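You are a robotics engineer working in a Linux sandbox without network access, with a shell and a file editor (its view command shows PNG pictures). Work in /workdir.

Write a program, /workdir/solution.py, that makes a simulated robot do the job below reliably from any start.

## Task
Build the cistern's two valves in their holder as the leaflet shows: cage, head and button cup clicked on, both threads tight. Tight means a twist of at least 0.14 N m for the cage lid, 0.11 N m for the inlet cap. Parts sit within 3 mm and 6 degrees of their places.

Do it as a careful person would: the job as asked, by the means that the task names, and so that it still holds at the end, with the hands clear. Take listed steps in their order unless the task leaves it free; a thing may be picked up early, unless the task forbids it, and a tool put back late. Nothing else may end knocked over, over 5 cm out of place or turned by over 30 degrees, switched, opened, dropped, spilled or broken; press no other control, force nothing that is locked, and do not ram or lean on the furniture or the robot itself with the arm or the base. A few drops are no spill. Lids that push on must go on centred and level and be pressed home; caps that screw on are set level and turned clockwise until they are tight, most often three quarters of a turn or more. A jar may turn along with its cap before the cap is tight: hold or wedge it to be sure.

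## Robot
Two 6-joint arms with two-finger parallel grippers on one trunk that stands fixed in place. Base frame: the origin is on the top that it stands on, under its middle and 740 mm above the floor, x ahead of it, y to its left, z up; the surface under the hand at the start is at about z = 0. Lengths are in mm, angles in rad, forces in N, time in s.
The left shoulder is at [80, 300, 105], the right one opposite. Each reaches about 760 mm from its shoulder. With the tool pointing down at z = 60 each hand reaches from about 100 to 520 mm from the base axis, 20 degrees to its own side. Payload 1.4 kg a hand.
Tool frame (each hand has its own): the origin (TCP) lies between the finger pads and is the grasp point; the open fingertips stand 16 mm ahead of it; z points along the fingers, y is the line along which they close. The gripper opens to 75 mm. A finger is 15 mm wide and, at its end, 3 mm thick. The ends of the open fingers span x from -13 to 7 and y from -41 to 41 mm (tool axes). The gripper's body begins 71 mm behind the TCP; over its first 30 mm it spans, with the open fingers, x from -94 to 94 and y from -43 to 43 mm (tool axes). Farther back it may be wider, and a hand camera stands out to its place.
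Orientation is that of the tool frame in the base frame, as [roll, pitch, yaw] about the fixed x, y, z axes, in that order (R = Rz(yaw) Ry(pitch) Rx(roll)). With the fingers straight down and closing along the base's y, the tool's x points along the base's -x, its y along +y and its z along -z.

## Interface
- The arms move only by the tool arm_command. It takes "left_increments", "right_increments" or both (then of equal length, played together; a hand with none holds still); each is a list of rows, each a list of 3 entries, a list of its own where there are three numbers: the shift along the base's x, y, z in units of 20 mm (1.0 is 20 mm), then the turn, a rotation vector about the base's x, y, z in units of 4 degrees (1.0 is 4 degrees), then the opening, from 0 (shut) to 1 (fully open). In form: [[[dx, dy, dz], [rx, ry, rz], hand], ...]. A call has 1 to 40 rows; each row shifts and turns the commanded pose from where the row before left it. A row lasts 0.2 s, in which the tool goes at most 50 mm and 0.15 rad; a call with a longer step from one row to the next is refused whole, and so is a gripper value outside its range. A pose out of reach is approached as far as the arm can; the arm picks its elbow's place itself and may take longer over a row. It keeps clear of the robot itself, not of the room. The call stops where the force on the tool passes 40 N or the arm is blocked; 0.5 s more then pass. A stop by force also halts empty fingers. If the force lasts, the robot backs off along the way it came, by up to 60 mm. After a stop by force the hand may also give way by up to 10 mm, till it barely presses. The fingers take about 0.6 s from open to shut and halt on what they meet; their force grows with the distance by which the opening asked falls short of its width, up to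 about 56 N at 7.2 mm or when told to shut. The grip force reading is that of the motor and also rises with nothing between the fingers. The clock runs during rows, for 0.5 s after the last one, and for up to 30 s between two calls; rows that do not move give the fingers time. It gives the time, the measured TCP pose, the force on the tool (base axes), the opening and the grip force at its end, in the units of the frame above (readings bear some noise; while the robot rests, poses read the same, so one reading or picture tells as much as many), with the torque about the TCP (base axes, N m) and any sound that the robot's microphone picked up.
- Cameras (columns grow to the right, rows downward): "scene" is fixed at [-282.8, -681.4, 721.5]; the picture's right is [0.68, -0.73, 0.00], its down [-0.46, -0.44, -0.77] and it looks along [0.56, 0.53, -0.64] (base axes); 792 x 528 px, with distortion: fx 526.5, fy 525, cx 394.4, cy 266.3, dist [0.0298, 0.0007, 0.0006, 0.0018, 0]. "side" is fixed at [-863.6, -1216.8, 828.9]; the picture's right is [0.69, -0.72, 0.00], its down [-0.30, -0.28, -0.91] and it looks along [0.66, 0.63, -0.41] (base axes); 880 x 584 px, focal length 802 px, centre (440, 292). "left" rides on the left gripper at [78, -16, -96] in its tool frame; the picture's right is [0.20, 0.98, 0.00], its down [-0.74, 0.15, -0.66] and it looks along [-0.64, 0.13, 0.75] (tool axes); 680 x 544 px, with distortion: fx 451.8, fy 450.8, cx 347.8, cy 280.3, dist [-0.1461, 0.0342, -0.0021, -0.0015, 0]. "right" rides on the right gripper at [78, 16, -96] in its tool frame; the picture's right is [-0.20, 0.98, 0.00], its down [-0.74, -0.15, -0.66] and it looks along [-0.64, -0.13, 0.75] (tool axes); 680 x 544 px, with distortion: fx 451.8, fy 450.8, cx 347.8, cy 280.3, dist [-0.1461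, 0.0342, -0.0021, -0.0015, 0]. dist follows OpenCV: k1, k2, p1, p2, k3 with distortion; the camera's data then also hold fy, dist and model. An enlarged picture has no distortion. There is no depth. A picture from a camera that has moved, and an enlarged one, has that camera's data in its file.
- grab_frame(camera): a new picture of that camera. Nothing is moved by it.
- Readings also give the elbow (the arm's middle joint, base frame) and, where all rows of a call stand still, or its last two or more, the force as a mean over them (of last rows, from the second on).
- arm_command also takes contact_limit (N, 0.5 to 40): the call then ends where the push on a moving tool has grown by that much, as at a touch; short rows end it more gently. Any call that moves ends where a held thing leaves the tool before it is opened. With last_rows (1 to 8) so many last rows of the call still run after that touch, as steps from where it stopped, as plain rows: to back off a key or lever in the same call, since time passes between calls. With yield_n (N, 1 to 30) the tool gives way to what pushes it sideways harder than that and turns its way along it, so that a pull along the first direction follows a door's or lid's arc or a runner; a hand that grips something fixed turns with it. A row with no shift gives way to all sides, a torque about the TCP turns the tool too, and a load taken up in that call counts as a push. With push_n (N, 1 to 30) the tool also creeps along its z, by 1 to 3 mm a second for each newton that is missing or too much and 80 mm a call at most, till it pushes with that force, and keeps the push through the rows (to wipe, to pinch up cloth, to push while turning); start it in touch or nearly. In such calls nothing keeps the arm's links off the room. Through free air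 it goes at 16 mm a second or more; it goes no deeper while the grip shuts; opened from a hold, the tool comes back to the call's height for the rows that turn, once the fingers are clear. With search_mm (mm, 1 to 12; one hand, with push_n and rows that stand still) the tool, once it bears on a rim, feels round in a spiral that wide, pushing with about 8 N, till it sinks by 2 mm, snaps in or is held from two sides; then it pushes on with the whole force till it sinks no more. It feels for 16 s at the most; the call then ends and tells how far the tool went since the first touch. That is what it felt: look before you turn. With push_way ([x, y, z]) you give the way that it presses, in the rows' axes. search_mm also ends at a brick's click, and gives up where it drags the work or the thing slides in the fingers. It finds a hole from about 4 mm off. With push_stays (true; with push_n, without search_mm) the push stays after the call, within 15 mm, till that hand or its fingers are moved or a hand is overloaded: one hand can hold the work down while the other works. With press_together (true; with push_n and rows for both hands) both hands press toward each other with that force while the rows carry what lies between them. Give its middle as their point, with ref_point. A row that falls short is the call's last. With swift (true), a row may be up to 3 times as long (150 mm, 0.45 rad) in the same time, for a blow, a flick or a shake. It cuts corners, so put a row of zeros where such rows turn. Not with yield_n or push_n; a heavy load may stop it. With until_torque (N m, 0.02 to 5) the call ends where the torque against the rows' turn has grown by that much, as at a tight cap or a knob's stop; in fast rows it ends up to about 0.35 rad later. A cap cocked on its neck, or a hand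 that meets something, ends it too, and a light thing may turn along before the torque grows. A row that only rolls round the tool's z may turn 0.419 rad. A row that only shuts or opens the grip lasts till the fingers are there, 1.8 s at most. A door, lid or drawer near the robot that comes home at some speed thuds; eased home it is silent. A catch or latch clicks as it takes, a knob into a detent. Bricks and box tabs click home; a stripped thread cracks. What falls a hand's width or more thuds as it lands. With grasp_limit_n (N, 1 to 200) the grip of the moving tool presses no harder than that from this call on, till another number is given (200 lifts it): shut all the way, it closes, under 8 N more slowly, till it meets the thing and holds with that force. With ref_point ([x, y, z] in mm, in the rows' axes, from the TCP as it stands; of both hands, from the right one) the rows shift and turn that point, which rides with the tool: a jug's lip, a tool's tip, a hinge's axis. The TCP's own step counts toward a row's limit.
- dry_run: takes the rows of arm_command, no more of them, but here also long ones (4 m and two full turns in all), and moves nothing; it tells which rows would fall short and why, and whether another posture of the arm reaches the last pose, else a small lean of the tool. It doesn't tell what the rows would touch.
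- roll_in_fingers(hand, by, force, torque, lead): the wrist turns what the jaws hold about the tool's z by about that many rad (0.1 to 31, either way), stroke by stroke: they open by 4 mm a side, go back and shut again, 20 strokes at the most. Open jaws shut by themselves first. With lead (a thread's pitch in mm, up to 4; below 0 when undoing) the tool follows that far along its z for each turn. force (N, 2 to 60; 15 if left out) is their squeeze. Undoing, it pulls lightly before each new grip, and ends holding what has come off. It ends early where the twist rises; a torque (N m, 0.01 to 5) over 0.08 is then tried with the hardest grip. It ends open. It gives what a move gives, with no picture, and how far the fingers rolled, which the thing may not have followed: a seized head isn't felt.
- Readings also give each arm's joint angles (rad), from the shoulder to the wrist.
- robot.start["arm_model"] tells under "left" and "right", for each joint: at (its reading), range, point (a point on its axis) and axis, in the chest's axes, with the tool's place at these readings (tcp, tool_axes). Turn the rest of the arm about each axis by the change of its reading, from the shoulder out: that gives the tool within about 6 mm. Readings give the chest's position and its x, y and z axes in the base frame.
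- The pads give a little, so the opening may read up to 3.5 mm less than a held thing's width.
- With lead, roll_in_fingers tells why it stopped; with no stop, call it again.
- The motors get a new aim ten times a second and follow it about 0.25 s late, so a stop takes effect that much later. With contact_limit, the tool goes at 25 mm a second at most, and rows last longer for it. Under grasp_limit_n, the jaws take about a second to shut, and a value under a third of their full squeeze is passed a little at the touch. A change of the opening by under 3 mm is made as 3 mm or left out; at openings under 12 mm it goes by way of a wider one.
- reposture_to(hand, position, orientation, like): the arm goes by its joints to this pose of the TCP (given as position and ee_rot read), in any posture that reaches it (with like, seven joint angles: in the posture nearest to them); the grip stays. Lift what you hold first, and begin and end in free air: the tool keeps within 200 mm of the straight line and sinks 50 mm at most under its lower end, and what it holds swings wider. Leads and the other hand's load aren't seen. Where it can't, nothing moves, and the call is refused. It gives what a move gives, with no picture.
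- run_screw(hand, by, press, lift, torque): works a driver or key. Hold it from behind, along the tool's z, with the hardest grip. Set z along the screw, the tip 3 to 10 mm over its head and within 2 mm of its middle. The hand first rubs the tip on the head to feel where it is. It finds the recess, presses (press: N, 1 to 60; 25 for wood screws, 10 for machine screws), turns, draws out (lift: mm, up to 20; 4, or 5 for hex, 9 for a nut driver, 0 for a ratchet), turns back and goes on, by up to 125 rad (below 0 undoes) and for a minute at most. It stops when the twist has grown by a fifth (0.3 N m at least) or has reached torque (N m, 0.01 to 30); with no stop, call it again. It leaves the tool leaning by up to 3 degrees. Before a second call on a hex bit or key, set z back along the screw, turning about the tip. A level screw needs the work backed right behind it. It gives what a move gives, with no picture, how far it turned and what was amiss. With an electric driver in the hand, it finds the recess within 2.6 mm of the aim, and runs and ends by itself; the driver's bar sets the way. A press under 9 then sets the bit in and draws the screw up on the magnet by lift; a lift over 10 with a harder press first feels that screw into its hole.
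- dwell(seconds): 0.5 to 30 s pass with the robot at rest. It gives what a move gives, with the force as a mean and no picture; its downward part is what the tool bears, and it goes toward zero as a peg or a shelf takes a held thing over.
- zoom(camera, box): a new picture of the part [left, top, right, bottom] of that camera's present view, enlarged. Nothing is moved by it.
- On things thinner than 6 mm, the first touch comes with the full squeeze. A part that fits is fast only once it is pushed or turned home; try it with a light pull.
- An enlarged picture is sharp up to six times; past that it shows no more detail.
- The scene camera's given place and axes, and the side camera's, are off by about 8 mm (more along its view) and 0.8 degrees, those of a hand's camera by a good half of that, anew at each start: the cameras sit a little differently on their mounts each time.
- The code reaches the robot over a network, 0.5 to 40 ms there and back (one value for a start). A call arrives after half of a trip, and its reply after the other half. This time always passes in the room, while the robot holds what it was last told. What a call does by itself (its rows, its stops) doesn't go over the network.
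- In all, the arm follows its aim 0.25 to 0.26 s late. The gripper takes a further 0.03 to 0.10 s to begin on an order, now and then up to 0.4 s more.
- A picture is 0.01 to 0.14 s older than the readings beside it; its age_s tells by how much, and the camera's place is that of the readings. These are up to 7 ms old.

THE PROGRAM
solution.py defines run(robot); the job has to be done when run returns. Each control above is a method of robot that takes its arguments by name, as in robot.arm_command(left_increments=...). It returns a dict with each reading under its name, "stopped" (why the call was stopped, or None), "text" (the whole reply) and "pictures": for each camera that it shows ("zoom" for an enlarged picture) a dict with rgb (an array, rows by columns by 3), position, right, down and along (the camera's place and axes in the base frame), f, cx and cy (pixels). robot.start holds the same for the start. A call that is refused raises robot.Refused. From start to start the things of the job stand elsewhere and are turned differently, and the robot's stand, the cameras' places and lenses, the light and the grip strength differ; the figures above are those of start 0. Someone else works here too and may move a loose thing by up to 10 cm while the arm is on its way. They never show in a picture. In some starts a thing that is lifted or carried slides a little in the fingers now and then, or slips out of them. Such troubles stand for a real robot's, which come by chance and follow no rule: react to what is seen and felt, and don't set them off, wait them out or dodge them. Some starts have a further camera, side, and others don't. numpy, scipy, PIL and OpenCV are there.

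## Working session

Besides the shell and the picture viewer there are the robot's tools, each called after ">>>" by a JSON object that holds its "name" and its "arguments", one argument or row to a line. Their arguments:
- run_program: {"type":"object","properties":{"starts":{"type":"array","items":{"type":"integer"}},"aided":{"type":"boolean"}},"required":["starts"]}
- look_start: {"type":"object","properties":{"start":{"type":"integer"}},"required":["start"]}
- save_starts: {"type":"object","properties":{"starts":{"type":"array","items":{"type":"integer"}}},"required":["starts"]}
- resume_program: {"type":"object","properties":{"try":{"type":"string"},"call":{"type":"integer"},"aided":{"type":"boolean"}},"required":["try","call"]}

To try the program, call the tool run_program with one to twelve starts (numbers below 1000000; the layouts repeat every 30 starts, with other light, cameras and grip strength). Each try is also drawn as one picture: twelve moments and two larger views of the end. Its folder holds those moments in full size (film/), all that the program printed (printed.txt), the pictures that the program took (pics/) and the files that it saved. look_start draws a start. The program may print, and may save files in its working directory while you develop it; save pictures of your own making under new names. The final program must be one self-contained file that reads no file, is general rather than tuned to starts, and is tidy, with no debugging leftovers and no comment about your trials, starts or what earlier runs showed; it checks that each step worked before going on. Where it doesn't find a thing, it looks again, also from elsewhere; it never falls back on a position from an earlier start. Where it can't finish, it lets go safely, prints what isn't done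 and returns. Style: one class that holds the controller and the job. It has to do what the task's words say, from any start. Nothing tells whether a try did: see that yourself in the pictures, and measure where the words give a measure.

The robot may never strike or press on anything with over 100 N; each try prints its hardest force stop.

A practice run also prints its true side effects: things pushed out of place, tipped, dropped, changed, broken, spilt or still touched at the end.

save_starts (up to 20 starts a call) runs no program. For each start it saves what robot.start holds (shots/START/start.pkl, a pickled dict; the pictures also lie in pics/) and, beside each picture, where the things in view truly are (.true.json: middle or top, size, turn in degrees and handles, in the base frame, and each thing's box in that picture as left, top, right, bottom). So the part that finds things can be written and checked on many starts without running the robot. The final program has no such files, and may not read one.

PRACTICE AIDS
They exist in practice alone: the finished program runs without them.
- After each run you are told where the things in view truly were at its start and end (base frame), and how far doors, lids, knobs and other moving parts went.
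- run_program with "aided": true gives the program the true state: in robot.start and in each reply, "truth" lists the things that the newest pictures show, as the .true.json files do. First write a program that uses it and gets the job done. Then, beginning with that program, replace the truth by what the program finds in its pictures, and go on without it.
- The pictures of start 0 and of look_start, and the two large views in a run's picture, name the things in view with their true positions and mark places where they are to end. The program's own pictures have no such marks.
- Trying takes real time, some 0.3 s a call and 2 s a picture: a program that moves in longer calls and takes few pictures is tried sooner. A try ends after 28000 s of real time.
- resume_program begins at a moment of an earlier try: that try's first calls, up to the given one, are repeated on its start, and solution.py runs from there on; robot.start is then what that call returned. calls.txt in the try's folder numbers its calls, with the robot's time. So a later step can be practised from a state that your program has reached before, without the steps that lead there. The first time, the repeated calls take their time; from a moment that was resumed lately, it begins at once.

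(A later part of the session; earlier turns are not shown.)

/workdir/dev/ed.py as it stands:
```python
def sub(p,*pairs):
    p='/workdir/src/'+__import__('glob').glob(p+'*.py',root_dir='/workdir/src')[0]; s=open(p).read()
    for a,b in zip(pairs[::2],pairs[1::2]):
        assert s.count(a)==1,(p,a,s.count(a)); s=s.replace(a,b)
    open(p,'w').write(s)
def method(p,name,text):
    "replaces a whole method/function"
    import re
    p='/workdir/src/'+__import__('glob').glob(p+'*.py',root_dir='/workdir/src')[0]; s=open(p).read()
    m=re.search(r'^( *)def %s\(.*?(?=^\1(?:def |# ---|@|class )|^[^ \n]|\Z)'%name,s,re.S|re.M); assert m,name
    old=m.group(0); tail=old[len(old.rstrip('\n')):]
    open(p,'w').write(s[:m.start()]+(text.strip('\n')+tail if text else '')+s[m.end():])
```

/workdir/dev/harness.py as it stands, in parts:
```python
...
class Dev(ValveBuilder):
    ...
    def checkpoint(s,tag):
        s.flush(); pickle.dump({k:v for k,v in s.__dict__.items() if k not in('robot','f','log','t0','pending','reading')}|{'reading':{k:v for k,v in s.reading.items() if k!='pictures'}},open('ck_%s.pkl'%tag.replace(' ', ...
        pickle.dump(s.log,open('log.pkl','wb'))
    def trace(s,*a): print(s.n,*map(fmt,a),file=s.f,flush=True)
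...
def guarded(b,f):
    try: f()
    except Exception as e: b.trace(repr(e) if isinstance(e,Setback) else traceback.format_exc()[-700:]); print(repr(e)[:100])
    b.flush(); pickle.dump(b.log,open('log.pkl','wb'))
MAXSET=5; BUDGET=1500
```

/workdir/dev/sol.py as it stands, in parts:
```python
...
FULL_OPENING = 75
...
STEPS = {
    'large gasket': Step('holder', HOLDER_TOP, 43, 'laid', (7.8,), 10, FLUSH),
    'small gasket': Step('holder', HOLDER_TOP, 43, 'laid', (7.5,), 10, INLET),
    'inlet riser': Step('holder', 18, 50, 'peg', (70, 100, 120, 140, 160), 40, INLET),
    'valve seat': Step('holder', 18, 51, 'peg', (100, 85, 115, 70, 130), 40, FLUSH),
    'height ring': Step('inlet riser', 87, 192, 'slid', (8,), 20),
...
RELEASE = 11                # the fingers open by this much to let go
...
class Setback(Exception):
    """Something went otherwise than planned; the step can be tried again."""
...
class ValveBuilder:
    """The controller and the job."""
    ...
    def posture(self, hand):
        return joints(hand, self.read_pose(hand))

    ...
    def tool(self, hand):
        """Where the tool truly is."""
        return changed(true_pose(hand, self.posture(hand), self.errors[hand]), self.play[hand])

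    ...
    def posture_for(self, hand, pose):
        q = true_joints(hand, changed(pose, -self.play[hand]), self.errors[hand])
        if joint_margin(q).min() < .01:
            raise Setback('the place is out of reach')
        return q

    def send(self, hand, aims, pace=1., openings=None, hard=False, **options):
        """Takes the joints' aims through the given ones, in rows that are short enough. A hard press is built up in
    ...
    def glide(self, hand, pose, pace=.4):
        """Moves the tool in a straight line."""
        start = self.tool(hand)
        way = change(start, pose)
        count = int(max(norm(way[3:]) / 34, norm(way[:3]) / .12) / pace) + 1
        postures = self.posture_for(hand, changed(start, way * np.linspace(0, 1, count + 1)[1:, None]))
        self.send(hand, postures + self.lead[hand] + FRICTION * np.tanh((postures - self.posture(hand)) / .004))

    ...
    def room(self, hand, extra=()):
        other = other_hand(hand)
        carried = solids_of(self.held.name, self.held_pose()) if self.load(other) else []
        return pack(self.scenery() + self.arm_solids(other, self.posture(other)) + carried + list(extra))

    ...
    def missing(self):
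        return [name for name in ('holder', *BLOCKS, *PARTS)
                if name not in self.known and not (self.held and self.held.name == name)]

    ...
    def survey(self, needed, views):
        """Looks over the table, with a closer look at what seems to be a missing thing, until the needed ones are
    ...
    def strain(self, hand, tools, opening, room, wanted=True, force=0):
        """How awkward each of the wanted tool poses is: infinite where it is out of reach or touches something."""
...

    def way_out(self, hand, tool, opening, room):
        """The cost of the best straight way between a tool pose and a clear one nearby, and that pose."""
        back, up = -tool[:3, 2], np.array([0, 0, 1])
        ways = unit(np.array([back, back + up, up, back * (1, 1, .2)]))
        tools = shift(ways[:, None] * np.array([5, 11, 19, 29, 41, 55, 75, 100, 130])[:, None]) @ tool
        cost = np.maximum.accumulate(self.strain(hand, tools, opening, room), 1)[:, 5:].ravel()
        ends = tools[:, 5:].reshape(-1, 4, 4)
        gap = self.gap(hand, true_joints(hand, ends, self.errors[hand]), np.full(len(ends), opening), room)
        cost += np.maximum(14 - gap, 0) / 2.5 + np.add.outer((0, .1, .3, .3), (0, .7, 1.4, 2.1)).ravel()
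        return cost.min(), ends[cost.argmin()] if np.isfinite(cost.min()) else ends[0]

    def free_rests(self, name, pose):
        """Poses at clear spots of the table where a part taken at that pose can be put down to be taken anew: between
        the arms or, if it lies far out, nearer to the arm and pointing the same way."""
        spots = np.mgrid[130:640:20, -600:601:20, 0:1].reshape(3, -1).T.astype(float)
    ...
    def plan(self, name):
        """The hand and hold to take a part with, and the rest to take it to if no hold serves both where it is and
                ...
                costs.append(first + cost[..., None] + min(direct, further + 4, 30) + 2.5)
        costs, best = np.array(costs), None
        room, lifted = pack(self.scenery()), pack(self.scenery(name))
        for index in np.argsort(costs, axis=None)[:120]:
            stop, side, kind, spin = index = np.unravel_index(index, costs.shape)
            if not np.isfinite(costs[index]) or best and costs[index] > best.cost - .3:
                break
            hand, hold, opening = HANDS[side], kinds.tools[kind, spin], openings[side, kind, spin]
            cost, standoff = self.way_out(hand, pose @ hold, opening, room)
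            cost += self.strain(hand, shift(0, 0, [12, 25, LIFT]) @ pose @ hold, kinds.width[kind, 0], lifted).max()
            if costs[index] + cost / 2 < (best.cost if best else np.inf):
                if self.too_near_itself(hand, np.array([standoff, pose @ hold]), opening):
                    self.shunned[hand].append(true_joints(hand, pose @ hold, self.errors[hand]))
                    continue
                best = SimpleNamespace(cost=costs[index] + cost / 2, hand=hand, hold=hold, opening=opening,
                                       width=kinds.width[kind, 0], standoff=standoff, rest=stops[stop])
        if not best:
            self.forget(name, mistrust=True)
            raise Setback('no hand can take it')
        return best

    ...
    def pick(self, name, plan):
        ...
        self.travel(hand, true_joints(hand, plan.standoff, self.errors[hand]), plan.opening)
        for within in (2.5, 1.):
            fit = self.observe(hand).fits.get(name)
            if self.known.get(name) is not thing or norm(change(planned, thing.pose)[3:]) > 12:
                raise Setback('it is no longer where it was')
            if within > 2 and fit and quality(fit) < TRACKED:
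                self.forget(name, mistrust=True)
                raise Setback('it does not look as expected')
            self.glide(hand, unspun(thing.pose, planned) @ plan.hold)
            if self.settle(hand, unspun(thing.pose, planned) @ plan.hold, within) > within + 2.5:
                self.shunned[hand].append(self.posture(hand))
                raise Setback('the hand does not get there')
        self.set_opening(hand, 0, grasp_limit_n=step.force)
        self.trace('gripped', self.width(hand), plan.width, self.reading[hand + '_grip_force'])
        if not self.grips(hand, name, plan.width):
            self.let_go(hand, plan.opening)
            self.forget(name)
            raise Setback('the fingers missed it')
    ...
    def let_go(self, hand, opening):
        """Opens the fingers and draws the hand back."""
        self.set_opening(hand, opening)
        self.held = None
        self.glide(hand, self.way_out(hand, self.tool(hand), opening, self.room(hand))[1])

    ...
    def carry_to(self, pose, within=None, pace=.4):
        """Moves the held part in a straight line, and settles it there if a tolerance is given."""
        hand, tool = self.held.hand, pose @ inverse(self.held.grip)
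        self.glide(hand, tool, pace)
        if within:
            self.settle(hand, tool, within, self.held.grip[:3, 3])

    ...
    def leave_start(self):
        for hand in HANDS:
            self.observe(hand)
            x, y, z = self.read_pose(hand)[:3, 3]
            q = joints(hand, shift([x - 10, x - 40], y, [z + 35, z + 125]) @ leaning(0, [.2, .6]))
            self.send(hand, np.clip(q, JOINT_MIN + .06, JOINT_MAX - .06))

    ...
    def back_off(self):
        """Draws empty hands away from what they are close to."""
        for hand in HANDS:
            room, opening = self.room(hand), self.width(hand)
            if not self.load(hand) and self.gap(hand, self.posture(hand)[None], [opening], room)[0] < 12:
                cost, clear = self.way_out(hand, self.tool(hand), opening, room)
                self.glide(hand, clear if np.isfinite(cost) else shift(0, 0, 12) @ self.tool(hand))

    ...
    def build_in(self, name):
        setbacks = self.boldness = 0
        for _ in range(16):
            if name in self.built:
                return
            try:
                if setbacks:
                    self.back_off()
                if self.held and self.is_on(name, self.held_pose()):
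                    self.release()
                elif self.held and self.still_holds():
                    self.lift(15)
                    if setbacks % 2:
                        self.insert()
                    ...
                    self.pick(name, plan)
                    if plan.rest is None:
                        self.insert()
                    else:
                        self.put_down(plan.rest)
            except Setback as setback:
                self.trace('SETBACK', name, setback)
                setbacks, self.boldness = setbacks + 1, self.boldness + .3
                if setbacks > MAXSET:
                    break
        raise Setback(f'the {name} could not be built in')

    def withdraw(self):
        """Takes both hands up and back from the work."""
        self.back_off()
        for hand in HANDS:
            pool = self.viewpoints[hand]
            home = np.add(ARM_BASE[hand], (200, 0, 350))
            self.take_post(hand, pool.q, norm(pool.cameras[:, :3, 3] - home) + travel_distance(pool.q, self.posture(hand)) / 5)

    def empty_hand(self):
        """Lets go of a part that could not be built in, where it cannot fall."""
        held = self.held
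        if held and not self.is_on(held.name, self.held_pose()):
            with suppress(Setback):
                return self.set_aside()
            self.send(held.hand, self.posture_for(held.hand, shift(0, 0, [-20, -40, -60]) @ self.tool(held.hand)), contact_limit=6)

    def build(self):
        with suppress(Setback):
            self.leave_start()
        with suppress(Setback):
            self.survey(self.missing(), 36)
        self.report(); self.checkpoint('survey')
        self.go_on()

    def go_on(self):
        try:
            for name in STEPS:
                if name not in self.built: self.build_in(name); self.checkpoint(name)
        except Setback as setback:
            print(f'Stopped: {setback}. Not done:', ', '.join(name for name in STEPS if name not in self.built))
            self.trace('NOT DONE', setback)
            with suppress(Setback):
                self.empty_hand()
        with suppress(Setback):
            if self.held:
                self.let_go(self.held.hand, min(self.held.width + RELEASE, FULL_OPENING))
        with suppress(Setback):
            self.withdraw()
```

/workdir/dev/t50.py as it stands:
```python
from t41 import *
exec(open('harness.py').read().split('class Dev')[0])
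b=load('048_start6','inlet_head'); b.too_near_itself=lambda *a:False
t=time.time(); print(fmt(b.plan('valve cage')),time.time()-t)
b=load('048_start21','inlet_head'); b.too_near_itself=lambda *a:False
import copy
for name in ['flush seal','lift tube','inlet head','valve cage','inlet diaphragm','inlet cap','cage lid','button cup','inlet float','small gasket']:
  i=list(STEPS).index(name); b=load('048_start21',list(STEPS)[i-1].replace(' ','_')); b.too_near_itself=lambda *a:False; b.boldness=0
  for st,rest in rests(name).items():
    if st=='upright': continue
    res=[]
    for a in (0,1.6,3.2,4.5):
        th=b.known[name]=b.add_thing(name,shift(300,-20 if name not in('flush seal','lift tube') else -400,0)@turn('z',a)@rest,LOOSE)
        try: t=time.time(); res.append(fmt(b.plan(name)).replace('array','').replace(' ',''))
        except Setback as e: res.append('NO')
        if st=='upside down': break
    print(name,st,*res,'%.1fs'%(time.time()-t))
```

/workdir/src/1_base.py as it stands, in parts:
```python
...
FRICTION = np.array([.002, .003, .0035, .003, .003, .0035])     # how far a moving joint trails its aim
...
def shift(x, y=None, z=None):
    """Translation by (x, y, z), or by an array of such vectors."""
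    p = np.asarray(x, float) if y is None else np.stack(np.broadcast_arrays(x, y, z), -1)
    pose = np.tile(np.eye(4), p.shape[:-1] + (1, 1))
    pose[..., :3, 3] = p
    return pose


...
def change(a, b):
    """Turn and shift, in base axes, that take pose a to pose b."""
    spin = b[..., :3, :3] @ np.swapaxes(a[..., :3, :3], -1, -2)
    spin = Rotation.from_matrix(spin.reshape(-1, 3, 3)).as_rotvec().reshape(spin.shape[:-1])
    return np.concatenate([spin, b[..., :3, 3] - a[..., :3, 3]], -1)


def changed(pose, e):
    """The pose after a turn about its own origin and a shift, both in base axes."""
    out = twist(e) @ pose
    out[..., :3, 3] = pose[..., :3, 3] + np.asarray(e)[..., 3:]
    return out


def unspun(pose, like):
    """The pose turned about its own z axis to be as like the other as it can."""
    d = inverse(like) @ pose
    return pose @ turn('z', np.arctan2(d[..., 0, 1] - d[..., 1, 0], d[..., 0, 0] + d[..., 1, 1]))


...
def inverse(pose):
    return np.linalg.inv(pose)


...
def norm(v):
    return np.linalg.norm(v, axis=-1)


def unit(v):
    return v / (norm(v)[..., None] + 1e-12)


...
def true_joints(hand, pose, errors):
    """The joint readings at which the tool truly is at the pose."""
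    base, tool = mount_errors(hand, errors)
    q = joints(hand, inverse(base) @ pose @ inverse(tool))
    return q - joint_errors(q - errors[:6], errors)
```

```bash
cd /workdir/dev; export OMP_NUM_THREADS=1; python - <<'EOF'
from ed import *
method('6','way_out','''    def way_out(self, hand, tool, opening, room):
        """The cost of the best short way from a tool pose to a clear one, and the poses at its bend and its end."""
        back, up = -tool[:3, 2], np.array([0, 0, 1])
        lengths = np.array([5, 11, 19, 29, 41, 55, 75, 100, 130])[:, None]
        ways = [*unit(np.array([back, back + up, up, back * (1, 1, .2)]))[:, None] * lengths,
                back * np.minimum(lengths, 29) + up * np.maximum(lengths - 29, 0)]
        tools = shift(np.array(ways)) @ tool
        cost = np.maximum.accumulate(self.strain(hand, tools, opening, room), 1)[:, 5:].ravel()
        ends = tools[:, 5:].reshape(-1, 4, 4)
        gap = self.gap(hand, true_joints(hand, ends, self.errors[hand]), np.full(len(ends), opening), room)
        cost += np.maximum(14 - gap, 0) / 2.5 + np.add.outer((0, .1, .3, .3, 1), (0, .7, 1.4, 2.1)).ravel()
        way, length = divmod(cost.argmin(), 4)
        return cost.min(), tools[way, [3, 5 + length]]
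''')
sub('6','cost, standoff = self.way_out(hand, pose @ hold, opening, room)','cost, (bend_at, standoff) = self.way_out(hand, pose @ hold, opening, room)',
 'standoff=standoff, rest=stops[stop])','standoff=standoff, rest=stops[stop],\n                                       bend=inverse(pose) @ bend_at)')
method('4','glide','''    def glide(self, hand, *poses, pace=.4):
        """Moves the tool through the poses in straight lines."""
        legs = []
        for start, end in zip([self.tool(hand), *poses], poses):
            way = change(start, end)
            count = int(max(norm(way[3:]) / 34, norm(way[:3]) / .12) / pace) + 1
            legs.append(changed(start, way * np.linspace(0, 1, count + 1)[1:, None]))
        postures = self.posture_for(hand, np.concatenate(legs))
        self.send(hand, postures + self.lead[hand] + FRICTION * np.tanh((postures - self.posture(hand)) / .004))
''')
sub('7','''            self.glide(hand, unspun(thing.pose, planned) @ plan.hold)
''','''            self.glide(hand, *unspun(thing.pose, planned) @ ([plan.bend, plan.hold] if within > 2 else [plan.hold]))
''','self.glide(hand, self.way_out(hand, self.tool(hand), opening, self.room(hand))[1])','self.glide(hand, *self.way_out(hand, self.tool(hand), opening, self.room(hand))[1])',
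'self.glide(hand, tool, pace)','self.glide(hand, tool, pace=pace)',
'''                cost, clear = self.way_out(hand, self.tool(hand), opening, room)
                self.glide(hand, clear if np.isfinite(cost) else shift(0, 0, 12) @ self.tool(hand))''',
'''                cost, way = self.way_out(hand, self.tool(hand), opening, room)
                self.glide(hand, *(way if np.isfinite(cost) else [shift(0, 0, 12) @ self.tool(hand)]))''')
EOF
grep -n "glide(" ../src/*.py | cut -c1-170; python build.py e_job.py; python t50.py; cat harness.py; cat e_res.py e_job.py res.sh
```

```text
../src/4_core.py:109:    def glide(self, hand, *poses, pace=.4):
../src/7_act.py:19:            self.glide(hand, *unspun(thing.pose, planned) @ ([plan.bend, plan.hold] if within > 2 else [plan.hold]))
../src/7_act.py:49:            self.glide(hand, shift(0, 0, height) @ self.tool(hand))
../src/7_act.py:56:        self.glide(hand, *self.way_out(hand, self.tool(hand), opening, self.room(hand))[1])
../src/7_act.py:65:        self.glide(hand, tool, pace=pace)
../src/7_act.py:403:                self.glide(hand, *(way if np.isfinite(cost) else [shift(0, 0, 12) @ self.tool(hand)]))
cost 23.9 left h10 t-180 open 28 rest (array([448., 402.]), array([ 0.7, -0.7,  0. ])) 2.9030916690826416
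flush seal lying cost39.0righth12t120open43rest(([254.,-204.]),([-0.5,0.5,-0.7])) cost41.2righth12t135open43rest(([250.,-126.]),([0.,0.7,-0.7])) NO cost36.8righth12t120open43rest(([254.,-204.]),([-0.5,0.5,-0.7])) 1.3s
flush seal upside down NO 1.2s
lift tube lying cost2.5righth42t90open46restNone cost3.6righth42t90open46restNone cost5.7righth45t-60open46restNone cost1.9righth41t75open46restNone 0.3s
lift tube upside down NO 2.5s
inlet head lying cost2.0righth23t75open66restNone cost2.0righth23t75open66restNone cost2.5righth23t-60open66restNone cost2.4righth23t-60open66restNone 0.1s
inlet head upside down cost8.2lefth23t150open66rest(([230.,-242.]),([-0.,-0.9,-0.3])) 2.8s
valve cage lying cost2.8righth72t90open75restNone cost2.8righth72t90open75restNone cost4.2righth73t-45open75restNone cost4.2righth73t-45open75restNone 0.2s
valve cage upside down cost7.1lefth77t135open75rest(([230.,-240.]),([-0.,-1.,0.])) 3.3s
inlet diaphragm lying cost5.8lefth21t105open36restNone cost6.1righth21t105open36restNone cost9.4righth21t-75open36rest(([141.,49.]),([0.7,-0.7,-0.3])) cost6.1lefth21t105open36restNone 0.1s
inlet diaphragm upside down NO 1.1s
inlet cap lying cost4.9lefth8t105open58restNone cost7.1lefth8t105open58restNone cost4.5lefth8t105open69restNone cost5.2lefth8t105open58restNone 0.1s
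inlet cap leaning cost2.8righth8t90open69restNone cost2.8righth8t90open69restNone cost4.8righth8t-60open69restNone cost3.1lefth8t105open69restNone 0.1s
inlet cap upside down cost9.0lefth8t-135open69rest(([290.,251.]),([-0.,-0.8,-0.6])) 1.9s
cage lid lying cost2.1lefth8t90open75restNone cost3.1righth8t90open75restNone cost4.9lefth8t55open75restNone cost2.1lefth8t90open75restNone 0.1s
cage lid upside down cost10.0lefth8t150open75rest(([160.,-130.]),([0.7,-0.7,0.])) 1.9s
button cup lying cost1.2righth19t65open74restNone cost1.2righth19t65open74restNone cost3.8righth19t35open63restNone cost3.9righth19t-45open74restNone 0.1s
button cup leaning cost2.8righth19t90open74restNone cost2.8righth19t90open74restNone cost3.7righth19t-45open74restNone cost3.8righth19t-45open74restNone 0.1s
button cup upside down cost12.2lefth19t-135open74rest(([210.,133.]),([-0.,-1.,-0.2])) 1.6s
inlet float lying cost1.7lefth25t90open75restNone cost3.3righth25t90open75restNone cost2.8righth28t-60open75restNone cost3.2lefth37t105open75restNone 0.2s
small gasket lying NO NO NO NO 2.9s
import pickle, time, os, sys, traceback
np.set_printoptions(precision=2, suppress=True, linewidth=220)
def fmt(x):
    if isinstance(x,SimpleNamespace) and hasattr(x,'hold'):
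        return 'cost %.1f %s h%.0f t%.0f open %.0f rest %s'%(x.cost,x.hand,(x.hold@shift(1,0,10))[2,3],np.degrees(np.arctan2(-x.hold[2,0],-x.hold[2,2])),x.opening,None if x.rest is None else (x.rest[:2,3].round(),x.rest[:3,2].round(1)))
    if isinstance(x,(float,np.floating)): return '%.2f'%x
    if isinstance(x,np.ndarray) and x.shape==(6,): return 'deg%s mm%s'%(np.degrees(x[:3]).round(1),x[3:].round(1))
    if isinstance(x,np.ndarray): return str(x.round(1))
    return str(x)
class Dev(ValveBuilder):
    def __init__(s,robot,state=None):
        s.n=0; s.log=[]; s.f=open('out.txt','w'); os.makedirs('v',exist_ok=True); s.t0=time.process_time(); s.pending=[]
        if state:
            s.fastened=set(); s.twists={}; s.shunned={h:[] for h in HANDS}; s.boldness=0; s.unseen=np.full(len(CELLS),.05); s.hints=[]; s.decoys=[]; s.astray=set()
            for f in state.split(): s.__dict__.update(pickle.load(open(f,'rb')))
            s.robot=SimpleNamespace(start={**robot.start,'pictures':s.pics0},**{k:getattr(robot,k) for k in('arm_command','grab_frame','zoom','dwell','dry_run','Refused','reposture_to')})
        else: super().__init__(robot); s.pics0={h:robot.start['pictures'][h] for h in HANDS}
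    def checkpoint(s,tag):
        s.flush(); pickle.dump({k:v for k,v in s.__dict__.items() if k not in('robot','f','log','t0','pending','reading')}|{'reading':{k:v for k,v in s.reading.items() if k!='pictures'}},open('ck_%s.pkl'%tag.replace(' ','_'),'wb')); s.trace('CHECKPOINT',tag,'t%.0f c%.0f'%(s.reading['t'],time.process_time()-s.t0))
        pickle.dump(s.log,open('log.pkl','wb'))
    def trace(s,*a): print(s.n,*map(fmt,a),file=s.f,flush=True)
    def call(s,control,**k):
        if control=='arm_command': s.flush()
        if len(s.log)>BUDGET: raise KeyError('budget')
        r=super().call(control,**k); s.n+=1
        s.log.append(dict(n=s.n,control=control,args=k,aim={h:s.aim[h].copy() for h in HANDS},lead={h:s.lead[h].copy() for h in HANDS},where=[f.name for f in traceback.extract_stack()[-6:-1]],r={a:b for a,b in r.items() if a not in('pictures','truth')}))
        extra=[l for l in r['text'].split('\n') if not l.startswith(('stops so far','t:','left_','right_','chest','right joints','left joints'))]
        if control=='dry_run' and 'short' in r['text']: s.trace('DRY',re.sub(r'row \d+, [\d, ]+ ','',r['text'])[:110])
        if control=='arm_command' and extra: s.trace('TEXT',' | '.join(extra)[:300])
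        return r
    def take_view(s,hand,around=None):
        s.dump(); v=super().take_view(hand,around); v.n=s.n; v.tag=hand[0]+('z' if around is not None else ''); s.pending.append(v); return v
    def flush(s):
        for v in s.pending:
            im=np.uint8(np.clip(v.image,0,255)); txt=[]
            for n,f in getattr(v,'fits',{}).items():
                if not f: continue
                q=quality(f); col=(255,0,255) if q>=TRACKED else (255,255,0)
                for x,y in f.uv[::2]: cv2.circle(im,(int(x*16),int(y*16)),10,col,-1,cv2.LINE_AA,4)
                cv2.putText(im,'%s %.2f'%(n.split()[-1],q),tuple(np.int32(f.uv.mean(0))),0,.6,col,2); txt.append('%s %.2f'%(n,q))
            cv2.imwrite('v/%04d%s.jpg'%(v.n,v.tag),im[:,:,::-1],[1,85])
        s.pending=[]
    def dump(s):
        os.makedirs('st',exist_ok=True); pickle.dump({k:v for k,v in s.__dict__.items() if k not in('robot','f','log','t0','pending','reading','viewpoints','glimpses','pics0')}|{'reading':{k:v for k,v in s.reading.items() if k!='pictures'}},open('st/%d.pkl'%s.n,'wb'))
    def measure_held(s,watch=None):
        g=s.held.grip; t=super().measure_held(watch); n=s.held.name
        qs=['%s %.2f'%(v.tag,quality(v.fits[n]) if v.fits.get(n) else -1) for v in s.pending[-2:]]
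        d=change(g,s.held.grip); o=change(np.eye(4),inverse(s.place_of(n))@t.pose@turn('z',-np.arctan2(*(inverse(s.place_of(n))@t.pose)[[1,0],0])))
        s.trace(' held',*qs,'dg %.1fd %.1f'%(np.degrees(norm(d[:3])),norm(d[3:])),'off %.1fd %.1f %.1f %.1f'%(np.degrees(norm(o[:2])),*o[3:]) if watch is not None else '')
        return t
    def forget(s,name,mistrust=False): s.trace("forget",name,mistrust); super().forget(name,mistrust)
    def report(s):
        s.trace('known','; '.join('%s %d %.2f %s'%(n.split()[-1],t.hits,t.quality,apply(t.pose,shape(n).middle).round().astype(int)) for n,t in s.known.items()),'MISSING',s.missing(),'leaflet',s.leaflet and (s.leaflet.place[:2,3],np.degrees(s.leaflet.place[1,0]).round()))
def guarded(b,f):
    try: f()
    except Exception as e: b.trace(repr(e) if isinstance(e,Setback) else traceback.format_exc()[-700:]); print(repr(e)[:100])
    b.flush(); pickle.dump(b.log,open('log.pkl','wb'))
MAXSET=5; BUDGET=1500
def run(robot):
    b=Dev(robot,STATE); guarded(b,b.go_on)
def run(robot):
    b=Dev(robot); guarded(b,b.build)
#!/bin/bash
# res.sh RUN TAG [tail] [N]: build for resuming at that checkpoint (or at st/N.pkl on top of it)
cd /workdir/dev; d=$(ls -d /workdir/runs/$1* | head -1); python build.py ${3:-e_res.py}; echo "STATE='$d/ck_$2.pkl ${4:+$d/st/$4.pkl}'" >> /workdir/solution.py; grep "CHECKPOINT ${2//_/ }" $d/out.txt; basename $d
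```

```bash
cd /workdir/dev; export OMP_NUM_THREADS=1; cat build.py sm.sh; grep -n "trace\|checkpoint\|report" ../src/[1-6]*.py | cut -c1-170; cat ../src/1_base.py
```

```text
import glob,sys
src=''.join(open(f).read() for f in sorted(glob.glob('/workdir/src/[0-9]*.py')))
open('/workdir/dev/sol.py','w').write(src)
if len(sys.argv)>1: src+='\n\n'+open('/workdir/dev/harness.py').read()+'\n'+open(sys.argv[1]).read()
open('/workdir/solution.py','w').write(src)
#!/bin/bash
# sm.sh RUN: short summary of all starts of a run
for d in /workdir/runs/$1*; do echo "== $(basename $d): $(grep CHECKPOINT $d/out.txt | grep -v thread | awk '{printf "%s:%s ", $1, $(NF-2)}')"; grep -E "SETBACK|forget|Error|Setback|TEXT|NOT DONE" $d/out.txt | cut -c1-${2:-150} | head -${3:-12}; grep -o "MISSING.*leaflet" $d/out.txt | grep -v '\[\]'; done
"""Builds the cistern's inlet valve and flush valve in their holder.

The hand cameras fit shape models to everything on the table. The same sightings calibrate the arms, whose
readings are a few degrees off. Each part is then picked up, measured in the fingers, set on its place and
checked, in the leaflet's order. Lengths are in mm, angles in rad and poses are 4 x 4 matrices.
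"""
import re
from contextlib import suppress
from functools import lru_cache
from itertools import islice, product
from types import SimpleNamespace
from typing import NamedTuple

import cv2
import numpy as np
from scipy import sparse
from scipy.sparse.linalg import spsolve
from scipy.spatial.transform import Rotation

cv2.setNumThreads(1)

# ---------------------------------------------------------------- the robot

HANDS = ('left', 'right')
ARM_BASE = {'left': (60, 300, 0), 'right': (60, -300, 0)}
UPPER_ARM, FOREARM, ELBOW_BEND, WRIST, HAND_LENGTH, TCP_OFFSET = 264, 252.24, .2402, 74, 166.3, 44
JOINT_MIN = np.array([-2.58, -1.535, .3, -1.535, -1.535, -2.059])
JOINT_MAX = np.array([2.58, 2.059, 3.054, 1.535, 1.535, 2.059])
# Expected size of an arm's errors: joint offsets, tilt and shift of its base and of its tool, sag of 4 joints.
ARM_ERRORS = np.array([.025] * 6 + [.02, .02, 5, 5, 5] + [.006, .006, 2, 2, 2] + [.001, .001, .006, .006])
PLAY = np.array([.003] * 3 + [.6] * 3)      # what remains of the tool's pose error once these are known
STIFFNESS = np.array([80, 80, 80, 10, 10, 10])   # of the joints, N m / rad
FRICTION = np.array([.002, .003, .0035, .003, .003, .0035])     # how far a moving joint trails its aim
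FULL_OPENING = 75
# Cross sections of a finger: z, front x, back x, and the inner and outer y beyond half the opening.
FINGER = np.array([[14.35, 4.94, -5.77, 0, 2.92], [.85, 4.98, -18.2, .04, 5.25], [-13.4, 5.33, -31, .9, 7.7],
                   [-50.5, 5.13, -66.8, 3.55, 23.45], [-57.3, 3.8, -95, 3.24, 24.45]])
BODY_ROW = 470                              # below this row a hand camera sees its own gripper

# ---------------------------------------------------------------- the things


def sleeve(inner, outer, height, chamfer, lead=1.5):
    """The half cross section of a ring that is alike at both ends."""
    foot = [(inner, lead), (inner + lead, 0), (outer - chamfer, 0), (outer, chamfer)]
    return foot + [(r, height - z) for r, z in foot[::-1]]


# Round parts: colour and half cross section (radius, height), standing the way they are built in.
PARTS = {
    'large gasket': ('black', sleeve(21, 28, 11, 1.2)),
    'small gasket': ('black', sleeve(12, 20, 10, 1.2)),
    'inlet riser': ('grey', [(0, 22), (10, 22), (11.5, 23.5), (11.5, 32), (19.6, 32), (19.6, 37.1), (13.1, 37.1),
                             (13.1, 87.1), (10.5, 87.1), (10.5, 190), (8.5, 192), (0, 192)]),
    'valve seat': ('white', [(0, 22), (18.9, 22), (20.4, 23.5), (20.4, 33.3), (28, 33.3), (28, 40.6), (23.4, 40.6),
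                             (23.4, 49.6), (22, 51), (5.1, 51), (5.1, 150.8), (2.9, 153), (0, 153)]),
    'height ring': ('red', [(12.2, 0), (16.9, 0), (16.9, 14), (12.2, 14), (10.9, 12.7), (10.9, 1.3)]),
    'flush seal': ('red', [(5.6, 1.1), (6.7, 0), (21, 0), (21, 3.8), (9.3, 3.8), (9.3, 16), (6.4, 16), (5.6, 15.2)]),
    'lift tube': ('grey', [(5.5, 1.3), (6.8, 0), (17, 0), (17, 3.6), (11, 3.6), (11, 84.7), (9.7, 86), (6.3, 86),
                           (5.5, 85.2)]),
    'inlet float': ('blue', sleeve(11.3, 27, 48, 2.5, 1.8)),
    'flush float': ('yellow', sleeve(11.6, 21.5, 36, 1.5)),
    'inlet head': ('white', [(0, 19), (11, 19), (11, 1.3), (12.3, 0), (16, 0), (16, 20), (21, 20), (21, 26), (18, 26),
                             (18, 37), (17, 38), (14.8, 38), (14.8, 25), (0, 25)]),
    'valve cage': ('white', [(24.1, 1.4), (25.5, 0), (28, 0), (28, 106), (24, 106), (24, 119), (23, 120), (20, 120),
                             (20, 104), (24.1, 104)]),
    'inlet diaphragm': ('orange', [(0, 0), (12.4, 0), (13.4, 1), (13.4, 4.2), (6, 4.2), (6, 25.6), (4.9, 26.7),
                                   (0, 26.7)]),
    'inlet cap': ('grey', [(0, 27), (7, 27), (7, 12.8), (18.5, 12.8), (18.5, 1.2), (19.7, 0), (22.5, 0), (22.5, 15),
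                           (11, 15), (11, 28.6), (9.6, 30), (0, 30)]),
    'cage lid': ('blue', [(9, 12.6), (24.5, 12.6), (24.5, 1), (25.5, 0), (28, 0), (28, 15.5), (13, 15.5), (13, 26.8),
                          (11.8, 28), (9, 28)]),
    'button cup': ('chrome', [(0, 13), (13.5, 13), (13.5, 1.2), (14.7, 0), (16.8, 0), (16.8, 14), (25, 14), (25, 27),
                              (22.8, 27), (21.6, 25.8), (21.6, 15.1), (0, 15.1)]),
    'full flush ring': ('chrome', sleeve(9.4, 21, 22, 1.3, 1.3)),
    'half flush stud': ('green', [(0, 0), (7.5, 0), (8.9, 1.4), (8.9, 29.6), (7.5, 31), (0, 31)]),
}
PEGS = {'inlet riser': 7.5, 'valve seat': 12.8}     # half side of the square peg under the part
PEG_LENGTH = 22
SOFT = ('flush seal', 'inlet diaphragm')            # squashed by the fingers
FLANGE = 3.8                                        # the thickness of the flush seal's flange
GASKETS = ('large gasket', 'small gasket')          # soft rings, taken by their wall
TOPPLE = {'inlet head': 1.9, 'button cup': 1.75}    # tilts from which these settle on their side
THIN = 5                                            # a wall that thin can be pinched at any slant
HOLDER_TOP = 40
FLUSH, INLET = 68, -68                              # the sockets along the holder, whose x axis points to the leaflet
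BLOCKS = {'flush block': (14, 218), 'inlet block': (8.5, -213)}     # half side of the socket, y beside the holder
LEAFLET_WIDTH, LEAFLET_HEIGHT, LEAFLET_LEAN = 425, 305, .54


class Step(NamedTuple):
    on: str             # what the part goes on
    seat: float         # the height of its foot there, once it is home
    entry: float        # the height at which the two first meet
    joint: str          # laid, peg, slid, tight, click or thread
    holds: tuple        # the heights at which the fingers may take it
    force: float        # their squeeze
    y: float = 0


# The leaflet's steps in their order.
STEPS = {
    'large gasket': Step('holder', HOLDER_TOP, 43, 'laid', (7.8,), 10, FLUSH),
    'small gasket': Step('holder', HOLDER_TOP, 43, 'laid', (7.5,), 10, INLET),
    'inlet riser': Step('holder', 18, 50, 'peg', (70, 100, 120, 140, 160), 40, INLET),
    'valve seat': Step('holder', 18, 51, 'peg', (100, 85, 115, 70, 130), 40, FLUSH),
    'height ring': Step('inlet riser', 87, 192, 'slid', (8,), 20),
    'flush seal': Step('valve seat', 51, 153, 'tight', (12,), 10),
    'lift tube': Step('valve seat', 67, 153, 'slid', (45, 60, 72), 25),
    'inlet float': Step('inlet riser', 101, 192, 'slid', (28, 38), 20),
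    'flush float': Step('lift tube', 3.6, 86, 'slid', (20, 28), 20),
    'inlet head': Step('inlet riser', 173.7, 192, 'click', (23, 33.5), 45),
    'valve cage': Step('valve seat', 41, 153, 'click', (75, 90, 60), 45),
    'inlet diaphragm': Step('inlet head', 25.7, 38, 'laid', (21,), 8),
    'inlet cap': Step('inlet head', 26.5, 52.4, 'thread', (8, 22.5), 17),
    'cage lid': Step('valve cage', 107.4, 120, 'thread', (8, 22.5), 17),
    'button cup': Step('cage lid', 15.5, 28, 'click', (19,), 45),
    'full flush ring': Step('button cup', 15.1, 27, 'laid', (19, 11), 20),
    'half flush stud': Step('full flush ring', 0, 22, 'laid', (28, 16), 15),
}

TIGHT = {'inlet cap': .11, 'cage lid': .14}         # the twist that is asked for, N m
FREE_TWIST = .08                                    # what is felt as a rule while a cap runs free

# Hues as log(red / green) and log(blue / green), both taken relative to the table.
HUES = {'table': (0, 0), 'plain': (.28, -.01), 'wood': (.52, -.36), 'red': (1.28, -.01), 'orange': (.84, -.86),
        'yellow': (.46, -1.28), 'green': (-.5, -.5), 'blue': (-.35, .47)}
TABLE_HUE = (-.29, -.04, 4.7)
BRIGHTNESS = {'black': (-9, -.3), 'grey': (-1.05, .7), 'white': (-.6, 9), 'chrome': (-9, 9)}
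SURE, FOUND, TRACKED = .72, .6, .5           # the quality of a fit beyond doubt, of a new thing's and of a known one's
# How far a thing may be from the pose that it is noted at: turns and shifts about x (where its top points), y and z.
STANDING = (.003, .003, 10, 100, 100, .2)
ON_PEG = (.1, .1, 10, 100, 100, .8)
LYING = (1, .03, 10, 100, 100, 1.5)
LOOSE = (.3, .2, 10, 100, 100, 10)
BUILT_IN = (.06, .06, .1, 2, 2, 2)
SETTLED = (.008, .008, .03, .8, .8, .5)
IN_HAND = (.012, .05, .08, 2, .5, 2)        # y along the fingers' closing line, z along the part

CELLS = np.mgrid[0:860:25, -850:851:25, 8:9].reshape(3, -1).T.astype(float)        # the table as it is searched

# ---------------------------------------------------------------- poses


def shift(x, y=None, z=None):
    """Translation by (x, y, z), or by an array of such vectors."""
    p = np.asarray(x, float) if y is None else np.stack(np.broadcast_arrays(x, y, z), -1)
    pose = np.tile(np.eye(4), p.shape[:-1] + (1, 1))
    pose[..., :3, 3] = p
    return pose


def turn(axis, angle):
    """Rotation about 'x', 'y' or 'z' by an angle or an array of angles."""
    i, j = {'x': (1, 2), 'y': (2, 0), 'z': (0, 1)}[axis]
    pose = np.tile(np.eye(4), np.shape(angle) + (1, 1))
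    pose[..., i, i] = pose[..., j, j] = np.cos(angle)
    pose[..., j, i] = np.sin(angle)
    pose[..., i, j] = -pose[..., j, i]
    return pose


def twist(e):
    """Pose from a rotation vector and a shift."""
    e = np.asarray(e, float)
    pose = shift(e[..., 3:])
    pose[..., :3, :3] = Rotation.from_rotvec(e[..., :3].reshape(-1, 3)).as_matrix().reshape(e.shape[:-1] + (3, 3))
    return pose


def change(a, b):
    """Turn and shift, in base axes, that take pose a to pose b."""
    spin = b[..., :3, :3] @ np.swapaxes(a[..., :3, :3], -1, -2)
    spin = Rotation.from_matrix(spin.reshape(-1, 3, 3)).as_rotvec().reshape(spin.shape[:-1])
    return np.concatenate([spin, b[..., :3, 3] - a[..., :3, 3]], -1)


def changed(pose, e):
    """The pose after a turn about its own origin and a shift, both in base axes."""
    out = twist(e) @ pose
    out[..., :3, 3] = pose[..., :3, 3] + np.asarray(e)[..., 3:]
    return out


def unspun(pose, like):
    """The pose turned about its own z axis to be as like the other as it can."""
    d = inverse(like) @ pose
    return pose @ turn('z', np.arctan2(d[..., 0, 1] - d[..., 1, 0], d[..., 0, 0] + d[..., 1, 1]))


def heading(pose):
    """The turn about the vertical that takes x to where the pose's z axis points."""
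    return turn('z', np.arctan2(pose[..., 1, 2], pose[..., 0, 2]))


def inverse(pose):
    return np.linalg.inv(pose)


def apply(pose, points):
    points = np.asarray(points, float)
    if points.ndim == 1:
        return pose[..., :3, :3] @ points + pose[..., :3, 3]
    return points @ np.swapaxes(pose[..., :3, :3], -1, -2) + pose[..., None, :3, 3]


def adjoint(pose):
    """Carries a small twist from the frame 'pose' into the frame that 'pose' is given in."""
    out = np.zeros(pose.shape[:-2] + (6, 6))
    out[..., :3, :3] = out[..., 3:, 3:] = pose[..., :3, :3]
    out[..., 3:, :3] = np.cross(pose[..., :3, 3:], pose[..., :3, :3], axis=-2)
    return out


def norm(v):
    return np.linalg.norm(v, axis=-1)


def unit(v):
    return v / (norm(v)[..., None] + 1e-12)


def wrap(angle, period=2 * np.pi):
    return (angle + period / 2) % period - period / 2


def leaning(azimuth, tilt):
    """Tool pointing down, its fingers leaning by tilt towards the azimuth (camera on the low side)."""
    return turn('z', azimuth) @ turn('y', np.pi - np.asarray(tilt))


def increments(poses, openings):
    """The rows that take the tool through the poses."""
    return [[(step[3:] / 20).tolist(), (np.degrees(step[:3]) / 4).tolist(), float(opening / FULL_OPENING)]
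            for step, opening in zip(change(poses[:-1], poses[1:]), np.broadcast_to(openings, len(poses) - 1))]


# ---------------------------------------------------------------- arm kinematics

def other_hand(hand):
    return HANDS[1 - HANDS.index(hand)]


def links(hand, q):
    """Frames at the shoulder, elbow, two wrist joints and the tool for joint angles q."""
    q = np.moveaxis(q, -1, 0)
    shoulder = shift(ARM_BASE[hand]) @ turn('z', q[0]) @ shift(20, 0, 105) @ turn('y', q[1])
    elbow = shoulder @ shift(0, 0, UPPER_ARM) @ turn('y', q[2] - ELBOW_BEND)
    pitch = elbow @ shift(0, 0, FOREARM) @ turn('y', q[3] + ELBOW_BEND)
    yaw = pitch @ shift(0, 0, WRIST) @ turn('x', q[4])
    return shoulder, elbow, pitch, yaw, yaw @ turn('z', q[5]) @ shift(TCP_OFFSET, 0, HAND_LENGTH)


def forward(hand, q):
    return links(hand, q)[-1]


def joints(hand, pose):
    """Joint angles for tool poses; poses out of reach give a straight elbow, which is out of range."""
    x, y, z = np.moveaxis(apply(pose, (-TCP_OFFSET, 0, -HAND_LENGTH)) - ARM_BASE[hand], -1, 0)
    base = np.arctan2(y, x)
    m = turn('z', -base) @ pose
    pitch = np.arctan2(m[..., 0, 2], m[..., 2, 2]) % (2 * np.pi)
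    out, up = np.hypot(x, y) - 20 - WRIST * np.sin(pitch), z - 105 - WRIST * np.cos(pitch)
    bend = np.arccos(np.clip((out ** 2 + up ** 2 - UPPER_ARM ** 2 - FOREARM ** 2) / (2 * UPPER_ARM * FOREARM), -1, 1))
    lift = np.arctan2(out, up) - np.arctan2(FOREARM * np.sin(bend), UPPER_ARM + FOREARM * np.cos(bend))
    return np.stack([base, lift, bend + ELBOW_BEND, pitch - lift - bend - ELBOW_BEND,
                     -np.arcsin(np.clip(m[..., 1, 2], -1, 1)), np.arctan2(m[..., 1, 0], m[..., 1, 1])], -1)


def joint_margin(q):
    return np.minimum(q - JOINT_MIN, JOINT_MAX - q).min(-1)


def joint_errors(q, errors):
    """How far the joints truly are from their readings: an offset, and sag under the weight they carry."""
    upper, fore, pitch = q[..., 1], q[..., 1] + q[..., 2] - ELBOW_BEND, q[..., 1:4].sum(-1)
    wrist = np.sin(pitch) * (.9 + .57 * np.cos(q[..., 4]))
    elbow = wrist + 4.85 * np.sin(fore)
    zero = 0 * wrist
    load = np.stack([zero, elbow + 8.25 * np.sin(upper), elbow, wrist, .57 * np.cos(pitch) * np.sin(q[..., 4]), zero], -1)
    return errors[..., :6] + load * errors[..., [16, 16, 17, 18, 19, 19]]


def mount_errors(hand, errors):
    """Where the arm's base and its tool truly are, relative to where they should be."""
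    def pose(e):
        return twist(np.insert(e, 2, 0, axis=-1))
    return shift(ARM_BASE[hand]) @ pose(errors[..., 6:11]) @ inverse(shift(ARM_BASE[hand])), pose(errors[..., 11:16])


def true_links(hand, q, errors):
    base, tool = mount_errors(hand, errors)
    *frames, last = links(hand, q + joint_errors(q, errors))
    return [base @ frame for frame in (*frames, last @ tool)]


def true_pose(hand, q, errors):
    return true_links(hand, q, errors)[-1]


def bend(hand, q, force, point=(0, 0, 0)):
    """How far the joints' aims must pass q for that point of the tool to press with the force."""
    nudged = forward(hand, q[..., None, :] + 1e-3 * np.eye(6))
    return (apply(nudged, point) - apply(forward(hand, q), point)[..., None, :]) @ force / STIFFNESS


def stretch(hand, q, force):
    """How far the tool's aim lies from the tool while that presses down with the force."""
    return norm((forward(hand, q + bend(hand, q, (0, 0, -force))) - forward(hand, q))[..., :3, 3])


def true_joints(hand, pose, errors):
    """The joint readings at which the tool truly is at the pose."""
    base, tool = mount_errors(hand, errors)
    q = joints(hand, inverse(base) @ pose @ inverse(tool))
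    return q - joint_errors(q - errors[:6], errors)
```

```bash
cd /workdir/dev; export OMP_NUM_THREADS=1; python - <<'EOF'
from ed import *
s=open('../src/7_act.py').read()
i=s.index('    def build(self):')
s=s[:i]+'''    def look_round(self):
        """Finds the holder and the parts. What does not show now is searched for again when its turn comes."""
        with suppress(Setback):
            self.leave_start()
        with suppress(Setback):
            self.survey(self.missing(), 36)

    def build(self):
        try:
            for name in STEPS:
                self.build_in(name)
        except Setback as setback:
            print(f'Stopped: {setback}. Not done:', ', '.join(name for name in STEPS if name not in self.built))
            self.trace('NOT DONE', setback)
            with suppress(Setback):
                self.empty_hand()
        with suppress(Setback):
            if self.held:
                self.let_go(self.held.hand, min(self.held.width + RELEASE, FULL_OPENING))
        with suppress(Setback):
            self.withdraw()


def run(robot):
    builder = ValveBuilder(robot)
    builder.look_round()
    builder.build()
'''
s=s.replace('''        for _ in range(16):
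            if name in self.built:
                return
            try:''','''        for _ in range(2 * SETBACKS + 8):
            if name in self.built or setbacks > SETBACKS:
                break
            try:''').replace('''                if setbacks > MAXSET:
                    break
        raise Setback(f'the {name} could not be built in')''','''        if name not in self.built:
            raise Setback(f'the {name} could not be built in')''')
open('../src/7_act.py','w').write(s)
sub('1','''FREE_TWIST = .08 ''','''SETBACKS = 9                                        # a step is given up after more than these
FREE_TWIST = .08 ''')
open('build.py','w').write('''import glob,sys,re
src=''.join(open(f).read() for f in sorted(glob.glob('/workdir/src/[0-9]*.py')))
open('/workdir/dev/sol.py','w').write(src)
final=''.join(l for l in src.splitlines(True) if not re.match(r'\\s*self\\.(trace|checkpoint)\\(',l))
open('/workdir/dev/final.py','w').write(final)
if len(sys.argv)>1: final=src+'\\n\\n'+open('/workdir/dev/harness.py').read()+'\\n'+open(sys.argv[1]).read()
open('/workdir/solution.py','w').write(final)
''')
h=open('harness.py').read()
h=h.replace('''    def report(s):''','''    def look_round(s): super().look_round(); s.report(); s.checkpoint('survey')
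    def build_in(s,name):
        if name not in s.built: super().build_in(name); s.checkpoint(name)
    def report(s):''').replace('MAXSET=5; BUDGET=1500','BUDGET=1700')
open('harness.py','w').write(h)
open('e_job.py','w').write('''def run(robot):
    b=Dev(robot); guarded(b,lambda:(b.look_round(),b.build()))
''')
open('e_res.py','w').write('''def run(robot):
    b=Dev(robot,STATE); guarded(b,b.build)
''')
EOF
grep -n "SETBACKS" ../src/*.py | cut -c1-140; python build.py e_job.py; python -c "import final"; python -c "import ast;ast.parse(open('/workdir/solution.py').read())"
```

```text
../src/1_base.py:123:SETBACKS = 9                                        # a step is given up after more than these
../src/7_act.py:418:        for _ in range(2 * SETBACKS + 8):
../src/7_act.py:419:            if name in self.built or setbacks > SETBACKS:
```

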